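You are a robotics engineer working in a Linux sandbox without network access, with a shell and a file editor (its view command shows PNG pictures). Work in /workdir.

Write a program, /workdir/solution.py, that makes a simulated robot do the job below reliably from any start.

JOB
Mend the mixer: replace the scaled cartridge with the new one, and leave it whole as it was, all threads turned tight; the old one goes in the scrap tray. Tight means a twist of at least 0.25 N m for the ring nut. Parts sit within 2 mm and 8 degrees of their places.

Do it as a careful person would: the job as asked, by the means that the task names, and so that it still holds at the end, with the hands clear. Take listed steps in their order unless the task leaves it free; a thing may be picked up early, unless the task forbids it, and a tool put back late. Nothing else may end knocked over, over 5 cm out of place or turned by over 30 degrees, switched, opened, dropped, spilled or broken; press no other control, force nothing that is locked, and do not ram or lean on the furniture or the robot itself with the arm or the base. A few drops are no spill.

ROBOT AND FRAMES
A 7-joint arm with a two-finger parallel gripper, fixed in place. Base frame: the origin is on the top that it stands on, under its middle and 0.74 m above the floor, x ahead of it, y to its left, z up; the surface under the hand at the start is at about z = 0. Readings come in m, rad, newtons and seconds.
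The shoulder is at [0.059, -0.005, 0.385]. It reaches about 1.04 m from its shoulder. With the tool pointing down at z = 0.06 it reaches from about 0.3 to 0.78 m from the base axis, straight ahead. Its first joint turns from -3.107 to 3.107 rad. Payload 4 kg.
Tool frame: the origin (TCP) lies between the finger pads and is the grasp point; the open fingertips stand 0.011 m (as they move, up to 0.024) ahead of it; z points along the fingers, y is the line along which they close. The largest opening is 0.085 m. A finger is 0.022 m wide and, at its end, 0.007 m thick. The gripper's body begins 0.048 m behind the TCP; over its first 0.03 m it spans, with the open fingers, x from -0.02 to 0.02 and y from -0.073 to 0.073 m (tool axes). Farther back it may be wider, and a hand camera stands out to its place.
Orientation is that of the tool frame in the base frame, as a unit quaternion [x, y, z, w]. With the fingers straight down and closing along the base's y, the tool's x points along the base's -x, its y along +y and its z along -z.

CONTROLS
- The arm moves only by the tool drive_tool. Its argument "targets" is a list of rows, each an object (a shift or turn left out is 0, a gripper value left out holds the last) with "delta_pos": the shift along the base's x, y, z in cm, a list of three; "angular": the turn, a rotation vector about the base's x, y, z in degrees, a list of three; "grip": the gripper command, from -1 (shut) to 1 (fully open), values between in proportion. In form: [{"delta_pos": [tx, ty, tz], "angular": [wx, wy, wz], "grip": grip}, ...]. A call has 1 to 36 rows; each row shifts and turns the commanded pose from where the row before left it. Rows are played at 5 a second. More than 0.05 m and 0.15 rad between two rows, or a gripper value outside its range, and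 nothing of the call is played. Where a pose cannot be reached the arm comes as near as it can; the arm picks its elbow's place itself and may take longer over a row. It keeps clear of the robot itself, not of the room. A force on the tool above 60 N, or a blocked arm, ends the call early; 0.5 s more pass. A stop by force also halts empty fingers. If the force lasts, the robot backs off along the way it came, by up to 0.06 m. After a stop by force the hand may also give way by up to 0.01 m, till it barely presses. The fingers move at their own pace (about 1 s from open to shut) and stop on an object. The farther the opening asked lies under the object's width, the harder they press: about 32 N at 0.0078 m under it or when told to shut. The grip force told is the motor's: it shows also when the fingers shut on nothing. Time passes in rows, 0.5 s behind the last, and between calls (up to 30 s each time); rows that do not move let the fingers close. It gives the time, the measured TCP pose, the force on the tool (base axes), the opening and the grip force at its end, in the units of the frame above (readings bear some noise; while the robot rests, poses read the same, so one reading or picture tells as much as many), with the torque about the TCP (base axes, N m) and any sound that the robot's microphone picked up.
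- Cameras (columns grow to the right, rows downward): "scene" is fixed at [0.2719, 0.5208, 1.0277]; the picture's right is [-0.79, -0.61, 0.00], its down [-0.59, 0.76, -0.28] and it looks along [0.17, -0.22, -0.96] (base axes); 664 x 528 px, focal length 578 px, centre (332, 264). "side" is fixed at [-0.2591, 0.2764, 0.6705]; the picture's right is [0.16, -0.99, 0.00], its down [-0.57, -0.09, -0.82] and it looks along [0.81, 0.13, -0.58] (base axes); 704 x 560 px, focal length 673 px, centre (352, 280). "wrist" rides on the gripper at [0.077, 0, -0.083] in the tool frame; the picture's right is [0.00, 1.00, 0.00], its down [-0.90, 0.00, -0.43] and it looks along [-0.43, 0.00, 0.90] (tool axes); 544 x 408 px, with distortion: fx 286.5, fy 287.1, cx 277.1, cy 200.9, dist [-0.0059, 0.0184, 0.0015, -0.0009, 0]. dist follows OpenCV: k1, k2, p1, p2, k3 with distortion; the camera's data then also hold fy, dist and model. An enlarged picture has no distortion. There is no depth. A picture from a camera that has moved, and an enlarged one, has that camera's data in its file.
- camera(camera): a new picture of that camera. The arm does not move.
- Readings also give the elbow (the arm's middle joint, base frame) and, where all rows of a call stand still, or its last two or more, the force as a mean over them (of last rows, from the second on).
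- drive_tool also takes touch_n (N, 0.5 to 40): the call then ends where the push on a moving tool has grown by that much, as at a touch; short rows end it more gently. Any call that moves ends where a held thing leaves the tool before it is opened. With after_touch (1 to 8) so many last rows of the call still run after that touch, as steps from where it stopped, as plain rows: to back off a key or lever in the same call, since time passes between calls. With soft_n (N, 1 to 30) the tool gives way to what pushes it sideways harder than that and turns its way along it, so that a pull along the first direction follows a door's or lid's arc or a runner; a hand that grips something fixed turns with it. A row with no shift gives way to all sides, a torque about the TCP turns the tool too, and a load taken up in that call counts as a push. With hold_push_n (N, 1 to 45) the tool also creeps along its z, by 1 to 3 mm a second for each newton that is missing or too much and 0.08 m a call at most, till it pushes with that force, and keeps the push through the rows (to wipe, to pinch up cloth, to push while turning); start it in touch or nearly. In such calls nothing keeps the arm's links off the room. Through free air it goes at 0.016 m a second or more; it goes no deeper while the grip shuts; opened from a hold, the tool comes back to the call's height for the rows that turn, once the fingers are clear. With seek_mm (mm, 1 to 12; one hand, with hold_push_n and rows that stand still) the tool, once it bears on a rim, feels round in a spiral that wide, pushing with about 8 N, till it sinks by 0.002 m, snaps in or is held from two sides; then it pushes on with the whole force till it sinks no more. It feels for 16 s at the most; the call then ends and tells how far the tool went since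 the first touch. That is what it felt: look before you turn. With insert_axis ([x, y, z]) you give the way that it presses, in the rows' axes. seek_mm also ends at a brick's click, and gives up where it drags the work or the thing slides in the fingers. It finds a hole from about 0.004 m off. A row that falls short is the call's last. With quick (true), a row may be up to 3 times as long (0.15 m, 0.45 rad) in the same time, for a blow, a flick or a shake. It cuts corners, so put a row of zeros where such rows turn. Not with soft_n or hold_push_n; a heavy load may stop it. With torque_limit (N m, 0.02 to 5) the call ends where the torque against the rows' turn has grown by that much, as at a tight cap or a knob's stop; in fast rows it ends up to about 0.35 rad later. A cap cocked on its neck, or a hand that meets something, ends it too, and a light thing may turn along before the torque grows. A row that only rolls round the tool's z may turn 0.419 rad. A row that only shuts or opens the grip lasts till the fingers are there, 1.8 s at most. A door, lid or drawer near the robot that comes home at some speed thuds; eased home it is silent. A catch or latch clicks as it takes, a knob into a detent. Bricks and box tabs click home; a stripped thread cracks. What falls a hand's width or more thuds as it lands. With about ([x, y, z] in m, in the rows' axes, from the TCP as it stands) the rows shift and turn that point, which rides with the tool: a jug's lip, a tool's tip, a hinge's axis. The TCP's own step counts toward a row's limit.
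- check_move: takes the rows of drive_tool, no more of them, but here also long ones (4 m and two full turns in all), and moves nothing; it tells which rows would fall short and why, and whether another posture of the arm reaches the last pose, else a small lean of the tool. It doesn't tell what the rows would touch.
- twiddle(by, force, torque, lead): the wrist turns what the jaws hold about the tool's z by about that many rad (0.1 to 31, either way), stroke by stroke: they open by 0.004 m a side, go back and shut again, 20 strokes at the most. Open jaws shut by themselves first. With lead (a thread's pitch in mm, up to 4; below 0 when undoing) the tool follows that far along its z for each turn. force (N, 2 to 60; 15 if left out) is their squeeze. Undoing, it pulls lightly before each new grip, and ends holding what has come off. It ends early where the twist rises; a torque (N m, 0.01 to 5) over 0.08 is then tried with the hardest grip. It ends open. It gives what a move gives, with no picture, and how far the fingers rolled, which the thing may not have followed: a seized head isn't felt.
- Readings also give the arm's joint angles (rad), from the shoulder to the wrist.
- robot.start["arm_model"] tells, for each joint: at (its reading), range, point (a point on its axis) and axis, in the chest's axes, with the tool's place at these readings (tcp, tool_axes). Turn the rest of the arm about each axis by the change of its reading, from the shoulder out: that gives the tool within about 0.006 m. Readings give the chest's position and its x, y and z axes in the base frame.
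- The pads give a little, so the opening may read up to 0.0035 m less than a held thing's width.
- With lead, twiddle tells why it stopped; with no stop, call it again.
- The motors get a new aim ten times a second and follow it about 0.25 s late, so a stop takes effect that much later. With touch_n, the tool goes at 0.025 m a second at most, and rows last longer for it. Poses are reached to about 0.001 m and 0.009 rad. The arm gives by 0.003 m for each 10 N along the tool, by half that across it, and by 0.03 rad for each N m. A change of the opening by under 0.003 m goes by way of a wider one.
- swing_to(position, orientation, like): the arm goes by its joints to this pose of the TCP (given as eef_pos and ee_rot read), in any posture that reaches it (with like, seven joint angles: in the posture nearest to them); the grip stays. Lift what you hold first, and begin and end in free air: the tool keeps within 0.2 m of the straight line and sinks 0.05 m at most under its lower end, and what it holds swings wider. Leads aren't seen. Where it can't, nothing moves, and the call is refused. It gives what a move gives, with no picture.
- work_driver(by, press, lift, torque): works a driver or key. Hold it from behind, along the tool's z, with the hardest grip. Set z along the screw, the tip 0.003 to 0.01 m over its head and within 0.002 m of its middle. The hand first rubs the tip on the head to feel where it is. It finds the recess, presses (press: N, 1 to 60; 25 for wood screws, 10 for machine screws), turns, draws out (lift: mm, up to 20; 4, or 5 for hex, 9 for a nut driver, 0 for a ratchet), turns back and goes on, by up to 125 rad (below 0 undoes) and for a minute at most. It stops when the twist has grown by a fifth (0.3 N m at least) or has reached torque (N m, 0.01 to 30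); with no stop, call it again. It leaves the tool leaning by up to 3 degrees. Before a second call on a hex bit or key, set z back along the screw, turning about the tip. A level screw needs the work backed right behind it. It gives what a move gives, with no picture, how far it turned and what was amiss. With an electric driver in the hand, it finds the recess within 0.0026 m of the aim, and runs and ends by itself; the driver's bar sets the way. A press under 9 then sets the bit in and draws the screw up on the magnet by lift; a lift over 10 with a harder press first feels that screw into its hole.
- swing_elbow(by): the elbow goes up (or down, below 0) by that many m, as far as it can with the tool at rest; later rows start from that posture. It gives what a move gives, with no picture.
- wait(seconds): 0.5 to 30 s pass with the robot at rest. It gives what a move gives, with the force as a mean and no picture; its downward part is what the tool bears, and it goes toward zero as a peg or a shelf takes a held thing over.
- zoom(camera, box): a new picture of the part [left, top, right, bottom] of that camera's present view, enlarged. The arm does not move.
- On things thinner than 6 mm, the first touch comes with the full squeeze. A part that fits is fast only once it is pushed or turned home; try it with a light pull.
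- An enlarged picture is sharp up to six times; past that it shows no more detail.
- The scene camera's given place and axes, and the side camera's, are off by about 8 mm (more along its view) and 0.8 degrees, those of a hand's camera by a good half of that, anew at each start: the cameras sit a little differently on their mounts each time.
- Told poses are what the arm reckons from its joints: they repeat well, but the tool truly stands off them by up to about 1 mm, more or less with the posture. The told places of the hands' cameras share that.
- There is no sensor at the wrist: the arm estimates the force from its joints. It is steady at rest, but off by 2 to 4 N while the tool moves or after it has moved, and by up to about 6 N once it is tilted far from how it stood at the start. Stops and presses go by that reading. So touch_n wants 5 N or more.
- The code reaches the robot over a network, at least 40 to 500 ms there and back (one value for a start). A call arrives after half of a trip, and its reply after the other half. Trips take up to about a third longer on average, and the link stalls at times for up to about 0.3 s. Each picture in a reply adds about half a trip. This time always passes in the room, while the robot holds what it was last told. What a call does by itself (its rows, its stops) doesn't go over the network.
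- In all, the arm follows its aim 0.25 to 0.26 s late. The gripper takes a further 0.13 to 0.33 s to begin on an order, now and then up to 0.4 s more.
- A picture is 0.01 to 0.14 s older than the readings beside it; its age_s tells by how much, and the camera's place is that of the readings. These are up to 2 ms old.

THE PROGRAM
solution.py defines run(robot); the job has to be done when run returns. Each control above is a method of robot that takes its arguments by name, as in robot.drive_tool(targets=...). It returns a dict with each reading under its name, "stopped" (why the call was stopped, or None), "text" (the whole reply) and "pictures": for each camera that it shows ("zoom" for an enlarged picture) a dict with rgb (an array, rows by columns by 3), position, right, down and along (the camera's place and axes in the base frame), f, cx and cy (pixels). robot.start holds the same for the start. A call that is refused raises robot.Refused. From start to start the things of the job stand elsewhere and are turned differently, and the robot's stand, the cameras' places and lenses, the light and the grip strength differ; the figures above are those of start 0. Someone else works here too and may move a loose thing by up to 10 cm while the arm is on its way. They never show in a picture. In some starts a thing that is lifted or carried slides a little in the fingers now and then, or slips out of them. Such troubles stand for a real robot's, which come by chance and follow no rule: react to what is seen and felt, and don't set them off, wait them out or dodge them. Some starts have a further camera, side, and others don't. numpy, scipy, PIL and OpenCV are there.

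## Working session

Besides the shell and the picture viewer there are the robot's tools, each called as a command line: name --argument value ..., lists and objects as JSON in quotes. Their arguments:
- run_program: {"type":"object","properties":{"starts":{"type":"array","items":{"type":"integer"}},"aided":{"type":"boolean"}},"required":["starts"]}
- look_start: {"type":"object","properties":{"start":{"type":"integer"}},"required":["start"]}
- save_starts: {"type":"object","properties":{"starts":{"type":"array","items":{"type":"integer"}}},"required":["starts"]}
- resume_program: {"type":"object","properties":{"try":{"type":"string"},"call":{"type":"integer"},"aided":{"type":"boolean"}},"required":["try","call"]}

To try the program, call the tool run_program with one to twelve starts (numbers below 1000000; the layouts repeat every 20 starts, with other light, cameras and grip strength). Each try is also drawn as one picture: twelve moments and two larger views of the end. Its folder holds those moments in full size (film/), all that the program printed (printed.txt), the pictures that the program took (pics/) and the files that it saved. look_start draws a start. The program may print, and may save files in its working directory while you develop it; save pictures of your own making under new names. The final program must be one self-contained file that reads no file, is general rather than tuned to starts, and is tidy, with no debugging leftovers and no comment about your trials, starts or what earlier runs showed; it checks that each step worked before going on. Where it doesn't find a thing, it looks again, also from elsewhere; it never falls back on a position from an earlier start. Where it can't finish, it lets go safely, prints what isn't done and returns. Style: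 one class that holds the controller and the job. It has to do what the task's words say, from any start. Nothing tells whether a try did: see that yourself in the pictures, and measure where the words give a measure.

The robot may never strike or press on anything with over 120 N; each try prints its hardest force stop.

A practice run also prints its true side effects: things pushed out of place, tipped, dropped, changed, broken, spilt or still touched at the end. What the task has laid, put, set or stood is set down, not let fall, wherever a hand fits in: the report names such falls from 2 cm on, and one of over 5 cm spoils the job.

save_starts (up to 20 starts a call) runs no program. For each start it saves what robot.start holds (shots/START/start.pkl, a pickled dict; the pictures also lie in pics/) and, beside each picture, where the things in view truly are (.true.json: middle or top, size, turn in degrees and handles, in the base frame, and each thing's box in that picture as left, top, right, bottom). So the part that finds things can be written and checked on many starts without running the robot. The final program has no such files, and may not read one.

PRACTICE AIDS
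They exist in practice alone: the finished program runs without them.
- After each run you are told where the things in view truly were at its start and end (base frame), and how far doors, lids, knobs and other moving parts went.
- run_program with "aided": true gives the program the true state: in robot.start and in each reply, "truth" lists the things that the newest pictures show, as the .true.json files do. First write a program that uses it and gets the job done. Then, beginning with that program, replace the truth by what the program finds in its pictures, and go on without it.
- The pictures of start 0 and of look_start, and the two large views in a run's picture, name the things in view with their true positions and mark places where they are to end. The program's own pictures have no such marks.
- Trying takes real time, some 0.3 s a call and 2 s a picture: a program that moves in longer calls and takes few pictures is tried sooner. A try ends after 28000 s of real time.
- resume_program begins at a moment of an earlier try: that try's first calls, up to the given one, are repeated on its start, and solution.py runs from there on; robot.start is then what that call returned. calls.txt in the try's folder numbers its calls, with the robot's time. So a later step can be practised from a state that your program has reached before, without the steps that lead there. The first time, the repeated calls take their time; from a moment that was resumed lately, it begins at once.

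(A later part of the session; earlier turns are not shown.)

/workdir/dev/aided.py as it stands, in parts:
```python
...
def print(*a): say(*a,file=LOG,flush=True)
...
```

```bash
cd /workdir; ls; cat dev/aided.py; ls runs | tail -40; nproc; free -g
```

```text
dev
mont.py
pics
runs
shots
solution.py
start0
import pickle
import numpy as np, cv2
from scipy.spatial.transform import Rotation as Rot
np.set_printoptions(precision=4,suppress=True,linewidth=200)
LOG=open('log.txt','w')
say=print
def print(*a): say(*a,file=LOG,flush=True)
UP=np.array([0,0,1.]); SHOULDER=np.array([.06,0,.385]); HAND=.3095
def wrap(a): return (a+np.pi)%(2*np.pi)-np.pi
def flat(a): return np.array([np.cos(a),np.sin(a),0])
def spin(a): return Rot.from_rotvec([0,0,a])
def down(psi,lean=0): return spin(psi)*Rot.from_rotvec([np.pi,0,0])*Rot.from_rotvec([0,lean,0])
def heading(r):
    y=r.apply([0,1,0]); return np.arctan2(y[0],-y[1])
def azim(p): return np.arctan2(p[1],p[0]-.06)
SEAT={'lever':.130,'dome':.098,'nut':.099,'old':.075,'new':.075}
GRIP={'lever':.024,'dome':.024,'nut':.024,'old':.083,'new':.083}
WID={'lever':.047,'dome':.052,'nut':.0465,'old':.009,'new':.009}
TN={'lever':'tap lever','dome':'dome cover','nut':'ring nut','old':'scaled cartridge','new':'new cartridge','tray':'mixer scrap'}
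class Job:
    def __init__(s,robot):
        s.robot=robot; s.truth={}; s.shots=[]; s.take(robot.start,'start'); s.aim=(s.pos,s.rot); s.held=None; s.cam=robot.start['pictures']['wrist']
    def take(s,r,tag):
        if 'eef_pos' in r:
            s.last=r; s.pos=np.array(r['eef_pos']); s.rot=Rot.from_quat(r['ee_rot']); s.width=r['gripper_width']
            known=('t:','eef_pos','ee_rot','contact_force','ft_torque','gripper_width','finger_force','joint angles','elbow','chest','joints allow','mean force','stopped in')
            extra=[l for l in r['text'].split('\n') if not l.startswith(known)]
            st=r['stopped'] or ''
            st='touch' if 'changed by as much' in st else st
            print(f"{tag} t={r['t']:.1f} p={s.pos} psi={np.degrees(heading(s.rot)):.1f} F={r['contact_force']} Tz={r['ft_torque'][2]} w={s.width} q={np.round(r['joint angles'],2)} {st} {extra or ''}")
        for t in r.get('truth') or []: s.truth[t['name']]=t
        return r
    def shot(s,tag,point=None,half=None,camera='wrist'):
        if point is None:
            r=s.robot.camera(camera=camera); p=r['pictures'][camera]
        else:
            d=s.rot.inv().apply(point-s.pos)-[.077,0,-.083]; z=d@[-.43,0,.903]; u=277+286.5*d[1]/z; v=201+287*(d@[-.903,0,-.43])/z; h=287*half/z
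            h=min(h,203); u=np.clip(u,h*4/3,544-h*4/3); v=np.clip(v,h,408-h)
            r=s.robot.zoom(camera='wrist',box=[int(u-h*4/3),int(v-h),int(u+h*4/3),int(v+h)]); p=r['pictures']['zoom']
        s.take(r,'pic')
        q=dict(p); q['rgb']=cv2.imencode('.png',p['rgb'])[1]
        s.shots.append(dict(tag=tag,pic=q,pos=s.pos,quat=s.rot.as_quat(),width=s.width,truth=r.get('truth'),held=s.held and s.held[0],t=s.last['t']))
        print('SHOT',tag,[(t['name'],t['centre'],t['yaw'],t['tilt']) for t in r.get('truth') or [] if s.held and t['name']==TN[s.held[0]]])
    def go(s,pos,rot=None,step=.04,turn=.14,opening=None,tag='go',**k):
        p0,r0=s.aim; rot=r0 if rot is None else rot; pos=np.array(pos,float)
        j7=s.last['joint angles'][6]
        y0=azim(p0)+j7+wrap(heading(r0)-azim(p0)-j7); y1=azim(pos)+wrap(heading(rot)-azim(pos))
        a=spin(-y0)*r0; b=(spin(-y1)*rot*a.inv()).as_rotvec()
        n=int(max(1,np.ceil(np.linalg.norm(pos-p0)/step),np.ceil(np.hypot(y1-y0,np.linalg.norm(b))/turn)))
        way=[(p0+(pos-p0)*f,spin(y0+(y1-y0)*f)*Rot.from_rotvec(b*f)*a) for f in np.linspace(0,1,n+1)]
        for i in range(0,n,36):
            part=way[i:i+37]
            rows=[]; cp,cr=part[0]
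            for q in part[1:]:
                d=np.round((q[0]-cp)*100,2); w=np.round((q[1]*cr.inv()).as_rotvec(degrees=True),1); cp=cp+d/100; cr=Rot.from_rotvec(w,degrees=True)*cr
                rows.append({'delta_pos':d.tolist(),'angular':w.tolist()})
            if opening is not None: rows[0]['grip']=opening/.0425-1
            r=s.take(s.robot.drive_tool(targets=rows,**k),tag); s.aim=part[-1]
            if r['stopped'] or 'out of reach' in r['text']:
                if 'on the row' in (r['stopped'] or ''):
                    d=pos-p0; f=np.clip((s.pos-p0)@d/max(d@d,1e-12),0,1); s.aim=(p0+d*f,way[int(round(f*n))][1])
                else: s.aim=(s.pos,s.rot)
                if 'touch_n' not in k and 'torque_limit' not in k or (r['stopped'] and 'asked' not in r['stopped']):
                    print('TROUBLE',r['text']); s.shot('trouble'); s.shot('trouble',camera='scene'); s.take(s.robot.wait(seconds=3),'wait'); s.shot('trouble',camera='scene'); raise RuntimeError('stopped')
                return False
        return True
    def align(s,pos,rot,tol=.0005):
        for i in range(4):
            d=pos-s.pos; w=(rot*s.rot.inv()).as_rotvec()
            if np.linalg.norm(d[:2])<tol and abs(d[2])<.001 and np.linalg.norm(w)<.008: break
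            s.take(s.robot.drive_tool(targets=[{'delta_pos':(d*80).tolist(),'angular':np.degrees(w*.8).tolist()},{'delta_pos':[0,0,0]}]),'fix')
        s.aim=(pos,rot)
    def fingers(s,w): s.take(s.robot.drive_tool(targets=[{'grip':w/.0425-1}]),'grip')
    def true(s,name):
        t=s.truth[TN[name]]; yaw=np.radians(t['yaw']-90); p=np.array(t.get('centre',t.get('top')))
        if name=='lever': p=p-.0333*flat(yaw)
        if name!='tray': p[2]=t['foot_top_z'][0]
        return p,yaw
    def reach(s,p,r): return np.linalg.norm(p-HAND*r.apply(UP)-SHOULDER)
    def hop(s,pos,rot,z,opening=None):
        p=s.aim[0]
        if p[2]<z-.001: s.go([p[0],p[1],z])
        s.go([pos[0],pos[1],z],rot,opening=opening)
        if abs(pos[2]-z)>.001: s.go(pos,rot)
    def spot(s):
        best=None
        for uu in np.arange(0,.3,.01):
            for vv in np.arange(-.25,.25,.01):
                p=s.C+uu*s.u+vv*s.v; r=np.hypot(p[0]-.06,p[1])
                if not .4<r<.66 or np.hypot(max(uu-.11,0),vv)<.14: continue
                if any(np.linalg.norm((p-q)[:2])<(.18 if n=='tray' else .13) for n,q in s.at.items()): continue
                c=np.hypot(uu-.15,vv)+abs(r-.5)*.5
                if best is None or c<best[0]: best=(c,p)
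        return best[1]
    def grab(s,name,p,rot):
        s.go(p+GRIP[name]*UP,rot,step=.025); s.align(p+GRIP[name]*UP,rot); s.fingers(0); s.held=(name,)
        s.shot('gripped '+name,s.pos+s.rot.apply([0,0,.03 if name in('old','new') else .005]),.05)
    def lift(s,z):
        p=s.aim[0]; s.go(p+.03*UP,step=.005); s.go([p[0],p[1],z])
    def put(s,name,p,rot,z):
        s.hop(p+(GRIP[name]+.012)*UP,rot,z)
        s.shot('inhand '+name,s.pos+s.rot.apply([0,0,.03 if name in('old','new') else .005]),.05)
        s.go(p+(GRIP[name]-.008)*UP,step=.002,touch_n=6)
        s.fingers(min(.085,WID[name]+.025)); s.held=None
        s.go(p+(GRIP[name]+.06)*UP); s.at[name]=p
        s.shot('parked '+name,p+(.04 if name in('old','new') else .015)*UP,.06)
    def fetch(s,name):
        p=s.at[name]; a=azim(p); r=np.hypot(p[0]-.06,p[1])
        lean=np.arcsin((r-np.clip(r,.31,.67))/HAND)
        rot=down(s.psi if name!='new' else a,lean)
        s.hop(p+.2*UP-(.03*flat(a) if r>.7 else 0),rot,.22,opening=.085)
        s.shot('search '+name); p,yaw=s.true(name); print('FOUND',name,p,np.degrees(yaw),'moved',np.linalg.norm(p-s.at[name]))
        a=azim(p); r=np.hypot(p[0]-.06,p[1]); psi=s.psi; lean=0; k=0
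        if name=='lever': psi=yaw
        if name=='new':
            c=[]
            for k in range(4):
                for l in range(-30,36,3):
                    psi=yaw+k*np.pi/2; rr=down(psi,np.radians(l))
                    if abs(wrap(psi-a))<2.2 and abs(wrap(s.psi+k*np.pi/2-azim(s.C)))<2.4 and .29<s.reach(p+.083*UP,rr)<.71 and s.reach(s.C+.2*UP,down(s.psi+k*np.pi/2,np.radians(l)))<.71: c.append((abs(l)+abs(wrap(psi-a)),k,l))
            _,k,l=min(c); psi=yaw+k*np.pi/2; lean=np.radians(l)
        rot=down(psi,lean)
        s.go(p+(GRIP[name]+.06)*UP,rot,opening=min(.085,WID[name]+.03))
        s.shot('near '+name,p+(.04 if name=='new' else .015)*UP,.06); p2,yaw2=s.true(name); print('NEAR moved',np.linalg.norm(p2-p))
        s.grab(name,p2,rot); s.lift(.22 if name=='new' else .2); del s.at[name]
        return (down(s.psi+k*np.pi/2,lean) if name in('new','lever') else rot)
    def mount(s,name,rot):
        z={'new':.12,'nut':.16,'dome':.16,'lever':.16}[name]+GRIP[name]
        s.hop(s.C+z*UP,rot,max(z,s.aim[0][2])); s.align(s.C+z*UP,rot)
        s.shot('inhand '+name,s.pos+s.rot.apply([0,0,.03 if name in('old','new') else .005]),.05)
        s.go(s.C+(SEAT[name]+GRIP[name]-.004)*UP,step=.003,touch_n=12,tag='insert')
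        if s.pos[2]>SEAT[name]+GRIP[name]+(.007 if name=='nut' else .002):
            s.take(s.robot.drive_tool(targets=[{'delta_pos':[0,0,0]}]*3,hold_push_n=12,seek_mm=3,insert_axis=[0,0,-1]),'seek'); s.aim=(s.pos,s.aim[1])
            print('SEEK',name,s.last['text'].split('\n')[-1])
            if s.pos[2]>SEAT[name]+GRIP[name]+.012: raise RuntimeError('not in')
        s.fingers(WID[name]+.02); s.held=None
        s.go(s.C+.2*UP); s.shot('seated '+name,s.C+.125*UP,.045); print('SEATED',name,s.truth[TN[name]])
    def strokes(s,sign):
        a=azim(s.C); z=.123 if sign>0 else .1275
        s.go(s.C+.2*UP,down(a-sign*np.pi/2),opening=.06); s.go(s.C+z*UP); s.align(s.C+z*UP,s.aim[1])
        for i in range(10):
            s.fingers(0); z+=sign*.00075
            k={'torque_limit':.4} if sign<0 else {}
            ok=s.go(s.C+z*UP,down(a+sign*np.pi/2),turn=.2,tag='turn',**k)
            if sign>0 and i>3:
                z0=s.pos[2]; s.go(s.C+(z+.004)*UP,step=.002,tag='pull')
                if s.pos[2]-z0>.002: return
                s.go(s.C+z*UP)
            if not ok:
                for j in range(8):
                    s.go(s.aim[0],spin(-.025)*s.aim[1],tag='snug')
                    if s.last['ft_torque'][2]>.55: break
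                s.fingers(.065); s.go(s.C+.2*UP); s.shot('tight nut',s.C+.125*UP,.045); print('SEATED',s.truth['ring nut']); return
            s.fingers(.06); s.go(s.C+z*UP,down(a-sign*np.pi/2),turn=.4,tag='back')
        raise RuntimeError('nut')
    def run(s):
        s.C,s.psi=s.true('dome'); s.C[2]=0; s.u=flat(s.psi); s.v=flat(s.psi+np.pi/2); R=down(s.psi)
        s.at={n:s.true(n)[0] for n in('tray','new')}
        s.go(s.C+.36*UP,R); s.take(s.robot.swing_elbow(by=.3),'elbow'); s.aim=(s.pos,s.rot)
        s.shot('high'); s.shot('scene',camera='scene')
        a=azim(s.C)
        for d in (-2,-.7,.7,2):
            s.go(s.C+.22*UP,down(a+d),turn=.14); s.take(s.robot.wait(seconds=.5),'wait'); s.shot('calib',s.C+.03*UP,.115)
        s.go(s.C+.2*UP,R); s.take(s.robot.swing_elbow(by=.3),'elbow'); s.aim=(s.pos,s.rot)
        for name in('lever','dome'):
            s.hop(s.C+.19*UP,R,.2,opening=.08); s.shot('mounted '+name,s.C+.125*UP,.045)
            s.grab(name,s.C+SEAT[name]*UP,R); s.lift(.2); s.put(name,s.spot(),R,.2)
        s.hop(s.C+.2*UP,R,.2); s.shot('mounted nut',s.C+.125*UP,.045)
        s.strokes(1); s.held=('nut',); s.lift(.2); s.put('nut',s.spot(),R,.2)
        s.hop(s.C+.22*UP,R,.22,opening=.04); s.shot('mounted old',s.C+.125*UP,.045); s.shot('scene',camera='scene')
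        T=s.true('tray')[0]; T=T-.025*flat(azim(T)); r=np.hypot(T[0]-.06,T[1]); lean=np.arcsin(max(0,r-.69)/HAND)
        s.grab('old',s.C+.075*UP,down(s.psi,lean)); s.lift(.215)
        s.hop(T+.15*UP,down(azim(T),lean),.215); s.shot('tray'); T2=s.true('tray')[0]; print('TRAY moved',np.linalg.norm(T2-s.at['tray']))
        s.put('old',T2-.025*flat(azim(T2)),down(azim(T),lean),.15)
        for name in('new','nut','dome','lever'):
            s.mount(name,s.fetch(name))
            if name=='nut': s.strokes(-1)
        s.go(s.C+.3*UP)
def run(robot):
    j=Job(robot)
    try: j.run()
    except Exception as e:
        import traceback; traceback.print_exc(file=LOG); say('FAILED',repr(e))
    pickle.dump(j.shots,open('shots.pkl','wb'))
002_start0
003_start0
004_start0
005_start0
006_start0
007_start0
008_start0
009_start0
010_start0
011_start0
012_start1
012_start17
012_start2
012_start8
013_start10
013_start11
013_start12
013_start13
013_start14
013_start18
013_start3
013_start4
013_start5
013_start6
013_start7
013_start9
2
               total        used        free      shared  buff/cache   available
Mem:               3           0           3           0           0           3
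Swap:              0           0           0
```

```bash
cd /workdir; grep -n -E "^(turn|snug|insert|seek|SEEK|SEATED|pull)" runs/013_start18/log.txt | cut -c1-260; ls runs/013_start18; ls runs/013_start18/* | head -50
```

```text
57:turn t=84.4 p=[ 0.5502 -0.0899  0.1235] psi=79.7 F=[-1.5, -2.0, 2.1] Tz=0.0 w=0.0459 q=[-0.37  0.83 -0.31  1.66  0.36  0.71  1.27]  
61:turn t=94.4 p=[ 0.5501 -0.0901  0.1244] psi=79.9 F=[-2.5, -1.1, 0.1] Tz=0.14 w=0.0459 q=[-0.1   0.8   0.13  1.67 -0.14  0.68  1.7 ]  
65:turn t=104.6 p=[ 0.5502 -0.0904  0.1253] psi=79.7 F=[-3.0, -0.6, 1.0] Tz=0.04 w=0.0459 q=[ 0.16  0.85  0.56  1.68 -0.59  0.78  2.06]  
69:turn t=115.1 p=[ 0.5502 -0.0896  0.1259] psi=79.7 F=[-0.9, -0.4, 0.6] Tz=-0.01 w=0.0459 q=[ 0.18  0.86  0.59  1.68 -0.63  0.8   2.09]  
73:turn t=126.1 p=[ 0.5505 -0.0898  0.1266] psi=79.5 F=[-1.3, -0.9, 0.3] Tz=0.19 w=0.0459 q=[ 0.2   0.87  0.63  1.68 -0.66  0.81  2.12]  
74:pull t=127.3 p=[ 0.5505 -0.0898  0.1266] psi=79.5 F=[1.3, -1.7, -8.7] Tz=0.21 w=0.0459 q=[ 0.2   0.87  0.63  1.69 -0.66  0.81  2.12]  
79:turn t=138.7 p=[ 0.5505 -0.09    0.1281] psi=79.4 F=[-1.5, -1.3, -0.2] Tz=-0.08 w=0.0459 q=[ 0.22  0.88  0.67  1.68 -0.69  0.84  2.14]  
80:pull t=139.9 p=[ 0.5505 -0.09    0.1281] psi=79.6 F=[1.8, -1.8, -10.2] Tz=-0.07 w=0.0459 q=[ 0.22  0.88  0.66  1.68 -0.69  0.84  2.14]  
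85:turn t=151.3 p=[ 0.5499 -0.09    0.1291] psi=79.8 F=[-0.1, -0.9, -0.3] Tz=-0.15 w=0.0459 q=[ 0.25  0.89  0.72  1.68 -0.74  0.86  2.18]  
86:pull t=152.6 p=[ 0.5498 -0.0897  0.1324] psi=79.6 F=[-1.0, -0.1, -1.5] Tz=-0.1 w=0.0459 q=[ 0.25  0.88  0.72  1.68 -0.73  0.86  2.17]  
141:insert t=219.6 p=[ 0.55  -0.09   0.158] psi=90.0 F=[-3.5, -1.1, 6.1] Tz=0.09 w=0.0089 q=[ 0.18  0.8   0.59  1.66 -0.56  0.86  2.22]  
145:SEATED new {'name': 'new cartridge', 'centre': [0.549, -0.09, 0.115], 'size': [0.035, 0.035, 0.079], 'yaw': -180.0, 'tilt': 0, 'foot_top_z': [0.075, 0.154]}
165:insert t=247.1 p=[ 0.5504 -0.09    0.1274] psi=90.0 F=[-1.0, -1.6, 1.4] Tz=0.08 w=0.0459 q=[ 0.15  0.84  0.54  1.68 -0.57  0.78  2.22] touch 
169:SEATED nut {'name': 'ring nut', 'centre': [0.55, -0.09, 0.112], 'size': [0.047, 0.047, 0.018], 'yaw': 11.0, 'tilt': 0, 'foot_top_z': [0.103, 0.121]}
174:turn t=258.1 p=[ 0.5505 -0.0902  0.127 ] psi=-12.9 F=[-0.2, -1.4, 0.0] Tz=0.07 w=0.0467 q=[ 0.36  0.98  0.95  1.69 -0.94  0.99  0.72] stopped in row 9: the torque grew by the amount asked; the commanded pose is now the measured one 
175:snug t=258.9 p=[ 0.5505 -0.0902  0.127 ] psi=-14.1 F=[-0.4, -1.2, 0.1] Tz=0.29 w=0.0467 q=[ 0.36  0.99  0.95  1.69 -0.95  0.99  0.7 ]  
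176:snug t=259.7 p=[ 0.5505 -0.0902  0.1269] psi=-15.4 F=[-0.5, -0.9, 0.1] Tz=0.14 w=0.0467 q=[ 0.37  0.99  0.95  1.69 -0.95  0.99  0.68]  
177:snug t=260.6 p=[ 0.5505 -0.0902  0.1269] psi=-16.9 F=[-1.3, -0.8, 0.2] Tz=0.07 w=0.0467 q=[ 0.37  0.99  0.96  1.69 -0.95  0.99  0.65]  
178:snug t=261.4 p=[ 0.5505 -0.0902  0.1269] psi=-18.3 F=[-1.4, -0.6, -0.1] Tz=0.01 w=0.0467 q=[ 0.37  0.99  0.96  1.69 -0.96  1.    0.63]  
179:snug t=262.2 p=[ 0.5505 -0.0903  0.1269] psi=-19.5 F=[-0.6, -0.7, 0.2] Tz=0.07 w=0.0467 q=[ 0.37  0.99  0.96  1.69 -0.96  1.    0.61]  
180:snug t=263.1 p=[ 0.5505 -0.0903  0.1269] psi=-21.3 F=[-1.0, -0.8, 0.5] Tz=-0.01 w=0.0467 q=[ 0.37  1.    0.97  1.69 -0.96  1.    0.58]  
181:snug t=263.9 p=[ 0.5505 -0.0903  0.1269] psi=-22.6 F=[-1.4, -1.5, 0.9] Tz=0.0 w=0.0467 q=[ 0.37  1.    0.97  1.69 -0.96  1.    0.56]  
182:snug t=264.7 p=[ 0.5505 -0.0903  0.1269] psi=-24.0 F=[-0.4, -1.8, 1.4] Tz=0.02 w=0.0467 q=[ 0.38  1.    0.98  1.69 -0.97  1.01  0.54]  
186:SEATED {'name': 'ring nut', 'centre': [0.55, -0.09, 0.112], 'size': [0.047, 0.047, 0.018], 'yaw': -92.0, 'tilt': 0, 'foot_top_z': [0.103, 0.12]}
203:insert t=290.1 p=[ 0.5502 -0.0899  0.1236] psi=90.2 F=[-1.8, -0.7, -0.3] Tz=0.03 w=0.0524 q=[ 0.14  0.85  0.53  1.68 -0.57  0.77  2.23] touch 
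207:SEATED dome {'name': 'dome cover', 'centre': [0.55, -0.09, 0.115], 'size': [0.052, 0.052, 0.032], 'yaw': -180.0, 'tilt': 0, 'foot_top_z': [0.099, 0.131]}
228:insert t=315.7 p=[ 0.5499 -0.0899  0.1553] psi=89.8 F=[-1.3, -1.2, 0.5] Tz=0.04 w=0.0467 q=[ 0.14  0.79  0.54  1.67 -0.52  0.83  2.19] touch 
232:SEATED lever {'name': 'tap lever', 'centre': [0.549, -0.056, 0.147], 'size': [0.047, 0.113, 0.031], 'yaw': 180.0, 'tilt': 0, 'foot_top_z': [0.131, 0.162]}
calls.txt
film
film.png
log.txt
pics
printed.txt
shots.pkl
solution.py
runs/013_start18/calls.txt
runs/013_start18/film.png
runs/013_start18/log.txt
runs/013_start18/printed.txt
runs/013_start18/shots.pkl
runs/013_start18/solution.py

runs/013_start18/film:
00_0s.png
01_15s.png
02_39s.png
03_59s.png
04_84s.png
05_101s.png
06_129s.png
07_155s.png
08_188s.png
09_226s.png
10_282s.png
11_320s.png

runs/013_start18/pics:
000_scene.json
000_scene.png
000_side.json
000_side.png
000_wrist.json
000_wrist.png
004_wrist.json
004_wrist.png
005_scene.json
005_scene.png
009_zoom.json
009_zoom.png
013_zoom.json
013_zoom.png
016_zoom.json
016_zoom.png
020_zoom.json
020_zoom.png
026_zoom.json
026_zoom.png
029_zoom.json
029_zoom.png
035_zoom.json
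035_zoom.png
040_zoom.json
040_zoom.png
045_zoom.json
045_zoom.png
```

```bash
cd /workdir; cat mont.py; ls shots/0 shots/0/pics; cat shots/0/pics/*scene*.true.json; python -c "
import pickle
d=pickle.load(open('shots/0/start.pkl','rb'))
print(d.keys())
print({k:(v if k!='rgb' else v.shape) for k,v in d['pictures']['wrist'].items()})
print(d['arm_model'])
print(d['text'])
"; python -c "import cv2,scipy,numpy;print(cv2.__version__,scipy.__version__,numpy.__version__)"
```

```text
import sys,cv2,numpy as np
def mont(files,out,cols=3,w=None):
    ims=[cv2.imread(f) for f in files]
    if w: ims=[cv2.resize(i,(w,int(i.shape[0]*w/i.shape[1])),interpolation=cv2.INTER_AREA) for i in ims]
    H=max(i.shape[0] for i in ims); W=max(i.shape[1] for i in ims)
    rows=(len(ims)+cols-1)//cols
    o=np.zeros((rows*H,cols*W,3),np.uint8)
    for k,(i,f) in enumerate(zip(ims,files)):
        i=i.copy(); cv2.putText(i,f.split('/')[-1][:-4],(3,14),0,0.5,(0,255,255),1)
        o[k//cols*H:k//cols*H+i.shape[0],k%cols*W:k%cols*W+i.shape[1]]=i
    cv2.imwrite(out,o)
if __name__=='__main__':
    mont(sys.argv[4:],sys.argv[1],int(sys.argv[2]),int(sys.argv[3]) or None)
shots/0:
pics
start.pkl

shots/0/pics:
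000_scene.json
000_scene.png
000_scene.true.json
000_side.json
000_side.png
000_side.true.json
000_wrist.json
000_wrist.png
000_wrist.true.json
{"time_s": 0.0, "things": [{"name": "new cartridge", "centre": [0.242, 0.16, 0.04], "size": [0.035, 0.035, 0.079], "yaw": 112.0, "tilt": 0, "foot_top_z": [0.0, 0.079], "box": [447, 262, 470, 285]}, {"name": "tap lever", "centre": [0.429, 0.349, 0.146], "size": [0.047, 0.113, 0.031], "yaw": -135.0, "tilt": 1, "foot_top_z": [0.13, 0.162], "box": [293, 236, 323, 308]}, {"name": "dome cover", "centre": [0.453, 0.325, 0.114], "size": [0.052, 0.052, 0.032], "yaw": -135.0, "tilt": 0, "foot_top_z": [0.098, 0.13], "box": [292, 253, 324, 275]}, {"name": "mixer scrap", "top": [0.615, 0.544, 0.004], "size": [0.124, 0.104], "yaw": -135.0}, {"name": "leaflet", "centre": [0.651, 0.121, 0.133], "size": [0.42, 0.193, 0.265], "yaw": -132.0, "tilt": 0, "foot_top_z": [0.0, 0.265], "box": [146, 3, 416, 196]}]}dict_keys(['stopped', 'text', 't', 'eef_pos', 'ee_rot', 'contact_force', 'ft_torque', 'gripper_width', 'finger_force', 'joint angles', 'elbow', 'chest position', 'chest axes', 'pictures', 'arm_model'])
{'position': array([0.447 , 0.1326, 0.4846]), 'right': array([0.0019, 1.    , 0.0012]), 'down': array([ 0.903 , -0.0022,  0.4297]), 'along': array([ 4.297e-01,  3.000e-04, -9.030e-01]), 'f': 286.5, 'cx': 277.1, 'cy': 200.9, 'fy': 287.1, 'dist': array([-0.0059,  0.0184,  0.0015, -0.0009,  0.    ]), 'model': 'radial', 'age_s': 0.036, 'rgb': (408, 544, 3)}
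{'at': [-0.14626, 0.51836, -0.71977, 1.31092, 0.33598, 1.43274, 2.58885], 'range': [[-3.05433, 3.05433], [-2.19911, 2.19911], [-3.05433, 3.05433], [0.03491, 2.53073], [-3.05433, 3.05433], [-2.04204, 2.04204], [-3.05433, 3.05433]], 'point': [[0.06, 0.0, -0.1283], [0.0592, -0.0053, 0.0], [0.1614, -0.0268, 0.1828], [0.2616, -0.0367, 0.3676], [0.4345, 0.0769, 0.3412], [0.5237, 0.132, 0.3267], [0.5237, 0.1323, 0.1592]], 'axis': [[0.0, 0.0, 1.0], [0.1458, 0.9893, 0.0], [-0.4901, 0.0722, -0.8687], [-0.4569, 0.8274, 0.3266], [-0.8434, -0.5196, 0.1368], [-0.5246, 0.8514, 0.0], [-0.0007, -0.0004, 1.0]], 'slides': [False, False, False, False, False, False, False], 'tcp': [0.5238, 0.1323, 0.0172], 'tool_axes': [[-1.0, 0.0006, -0.0007], [0.0006, 1.0, 0.0004], [0.0007, 0.0004, -1.0]]}
t: 0.0
eef_pos: [0.524, 0.1324, 0.4021]
ee_rot: [0.0, 1.0, 0.0, 0.0]
contact_force: [0.0, 0.0, 0.0]
ft_torque: [0.0, 0.0, 0.0]
gripper_width: 0.0851
finger_force: 0.0
joint angles: [-0.147, 0.518, -0.719, 1.311, 0.335, 1.433, 2.588]
elbow: [0.2621, -0.0368, 0.7521]
chest position: [-0.0, 0.0001, 0.3848]
chest axes: [[1.0, -0.0002, 0.0], [0.0002, 1.0, 0.0], [0.0, 0.0, 1.0]]
4.12.0 1.16.1 2.3.5
```

```bash
cd /workdir; cat > dev/sheet.py <<'E'
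import sys,pickle,cv2,numpy as np
def load(run):
    S=pickle.load(open(f'/workdir/runs/{run}/shots.pkl','rb'))
    for s in S: s['pic']['rgb']=cv2.imdecode(s['pic']['rgb'],1)
    return S
def sheet(ims,labels,out,cols=4,w=480):
    ims=[cv2.resize(i,(w,int(i.shape[0]*w/i.shape[1])),interpolation=cv2.INTER_AREA if i.shape[1]>w else cv2.INTER_CUBIC) for i in ims]
    H=max(i.shape[0] for i in ims); rows=(len(ims)+cols-1)//cols
    o=np.zeros((rows*H,cols*w,3),np.uint8)
    for k,(i,f) in enumerate(zip(ims,labels)):
        i=np.ascontiguousarray(i[...,::-1]); cv2.putText(i,f,(3,14),0,0.5,(0,255,255),1)
        o[k//cols*H:k//cols*H+i.shape[0],k%cols*w:k%cols*w+i.shape[1]]=i
    cv2.imwrite(out,o)
if __name__=='__main__':
    S=load(sys.argv[1]); a,b=int(sys.argv[2]),int(sys.argv[3]); S=S[a:b]
    for s in S: print(s['tag'],s['pic']['rgb'].shape,round(s['pic']['f']))
    sheet([s['pic']['rgb'] for s in S],[s['tag'] for s in S],'/workdir/pics/sheet.png')
E
python dev/sheet.py 013_start9 0 20
```

```text
high (408, 544, 3) 286
scene (528, 664, 3) 600
calib (410, 544, 3) 495
calib (410, 544, 3) 495
calib (410, 544, 3) 493
calib (410, 544, 3) 495
mounted lever (410, 544, 3) 752
gripped lever (410, 544, 3) 460
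inhand lever (410, 544, 3) 460
parked lever (410, 544, 3) 575
mounted dome (410, 544, 3) 752
gripped dome (410, 544, 3) 460
inhand dome (410, 544, 3) 460
parked dome (410, 544, 3) 577
mounted nut (410, 544, 3) 795
inhand nut (410, 544, 3) 460
parked nut (410, 544, 3) 579
mounted old (410, 544, 3) 879
scene (528, 664, 3) 600
gripped old (410, 544, 3) 550
```

View /workdir/pics/sheet.png

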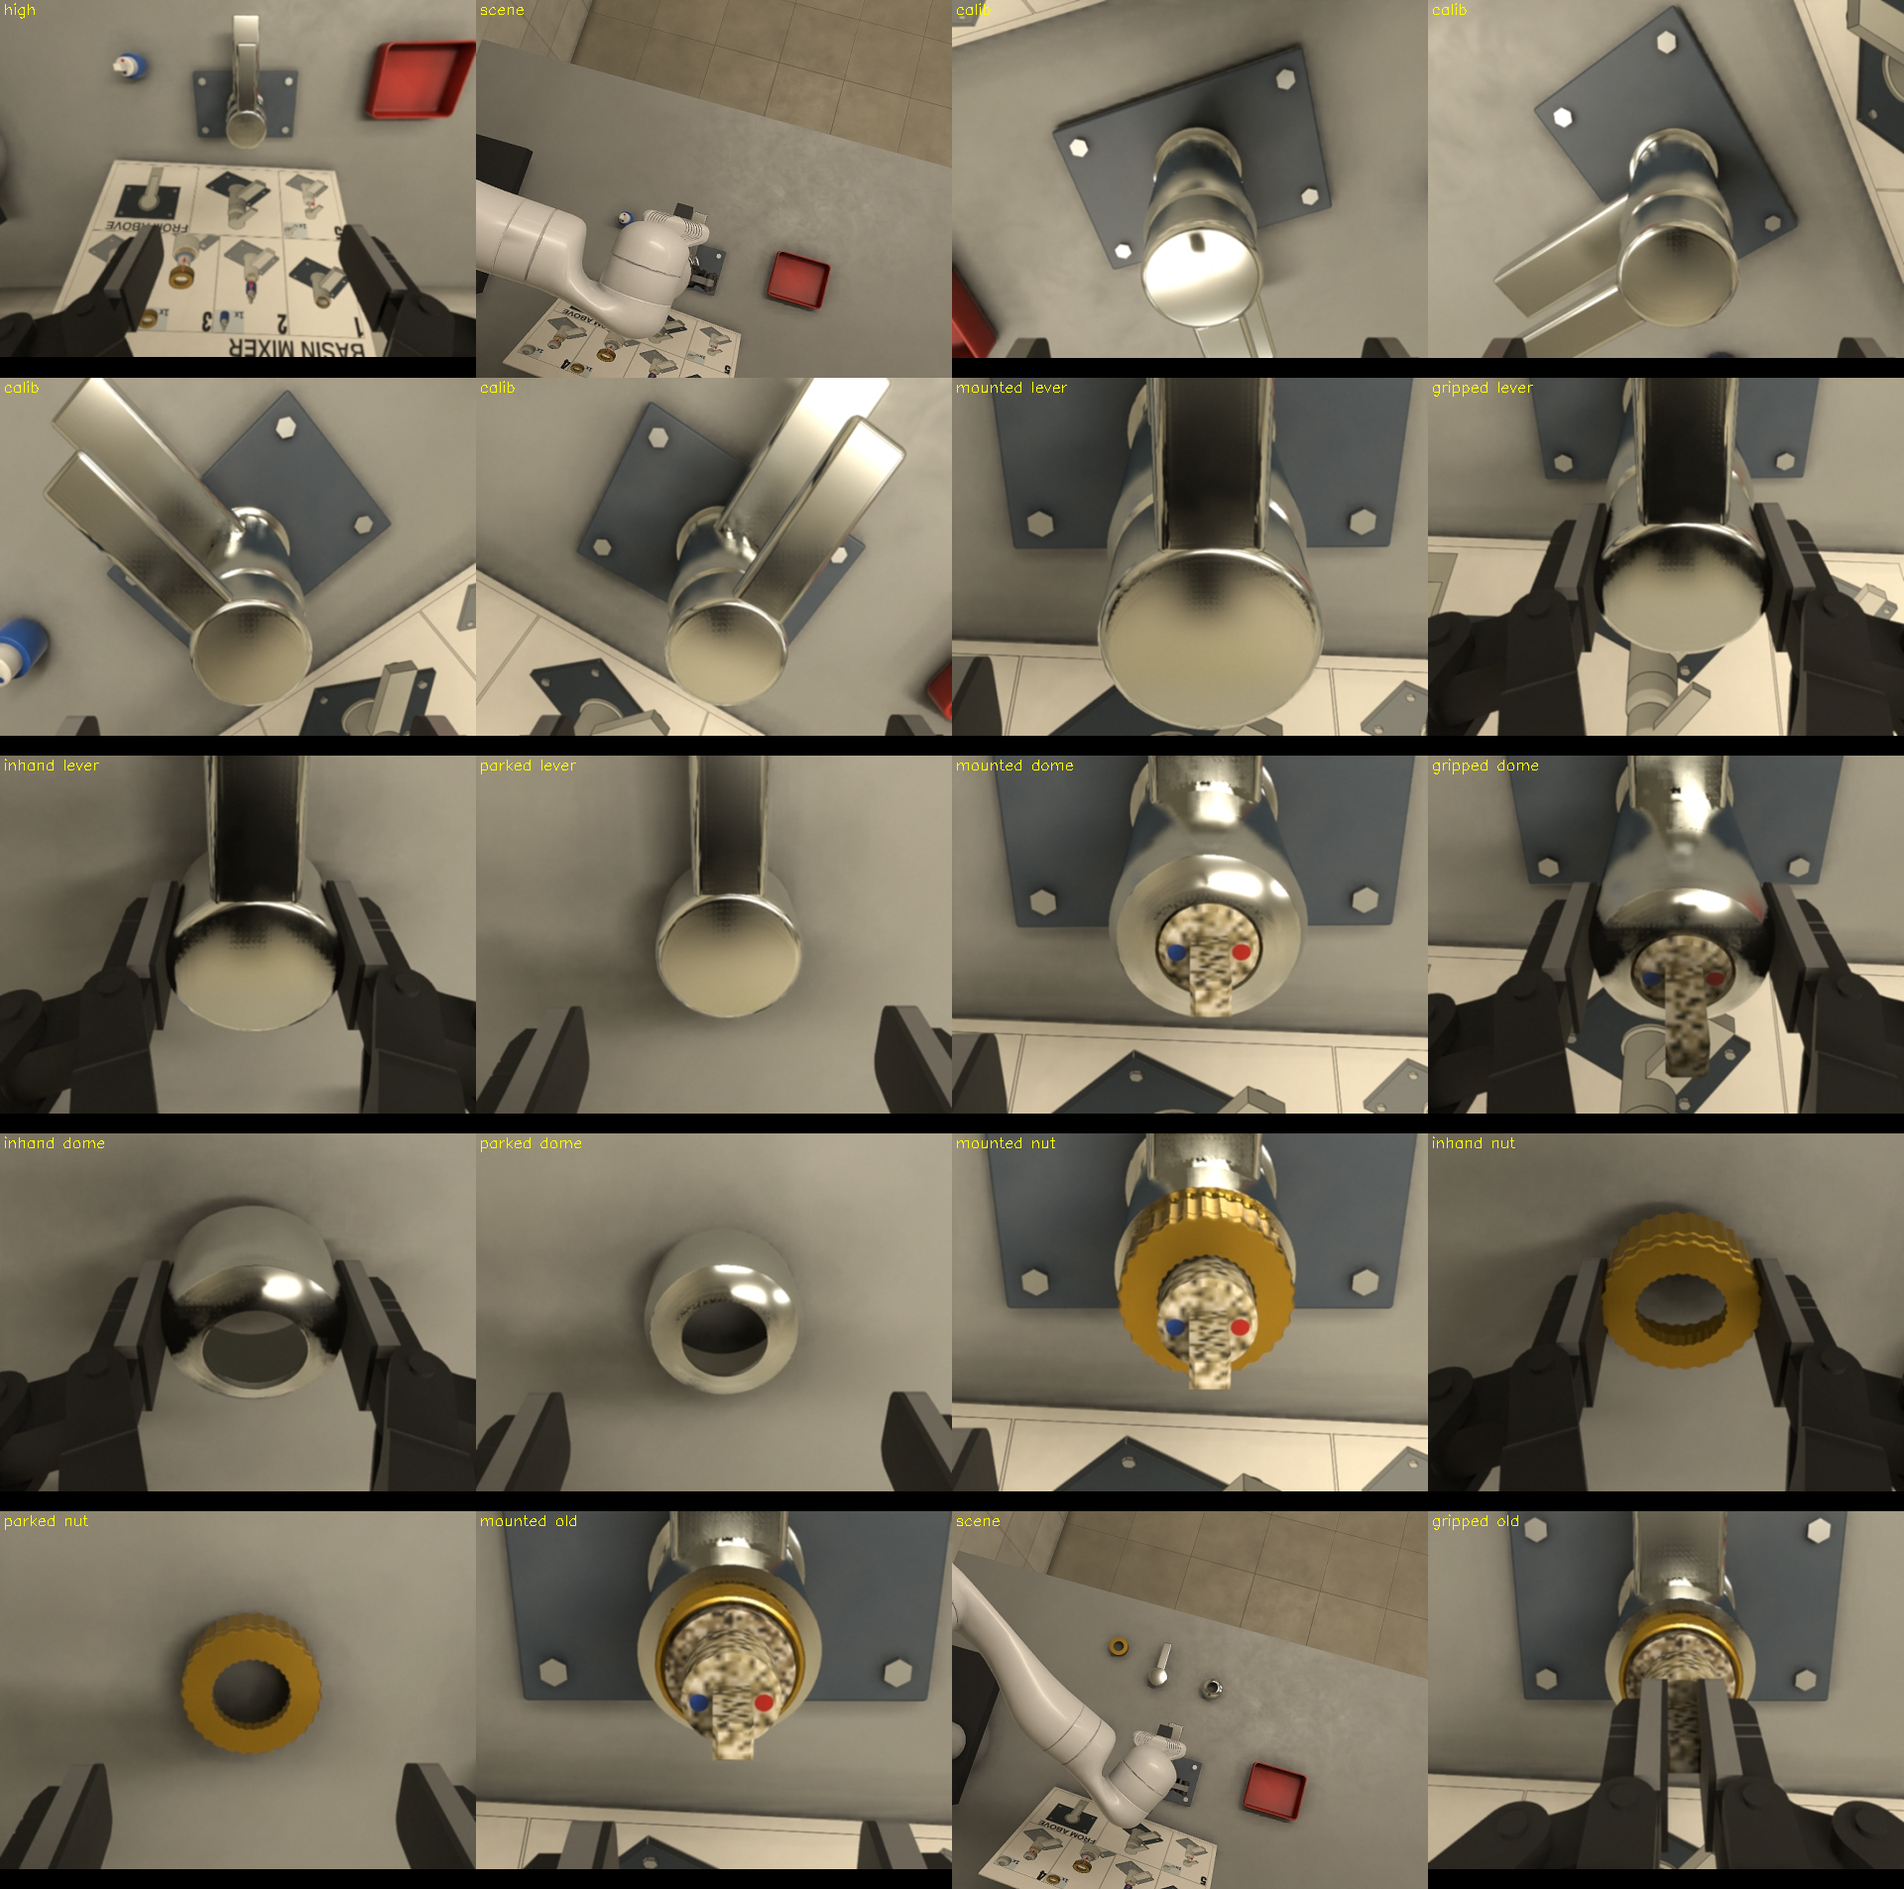

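```bash
cd /workdir; python dev/sheet.py 013_start9 20 44 >/dev/null
```

```text
(no output)
```

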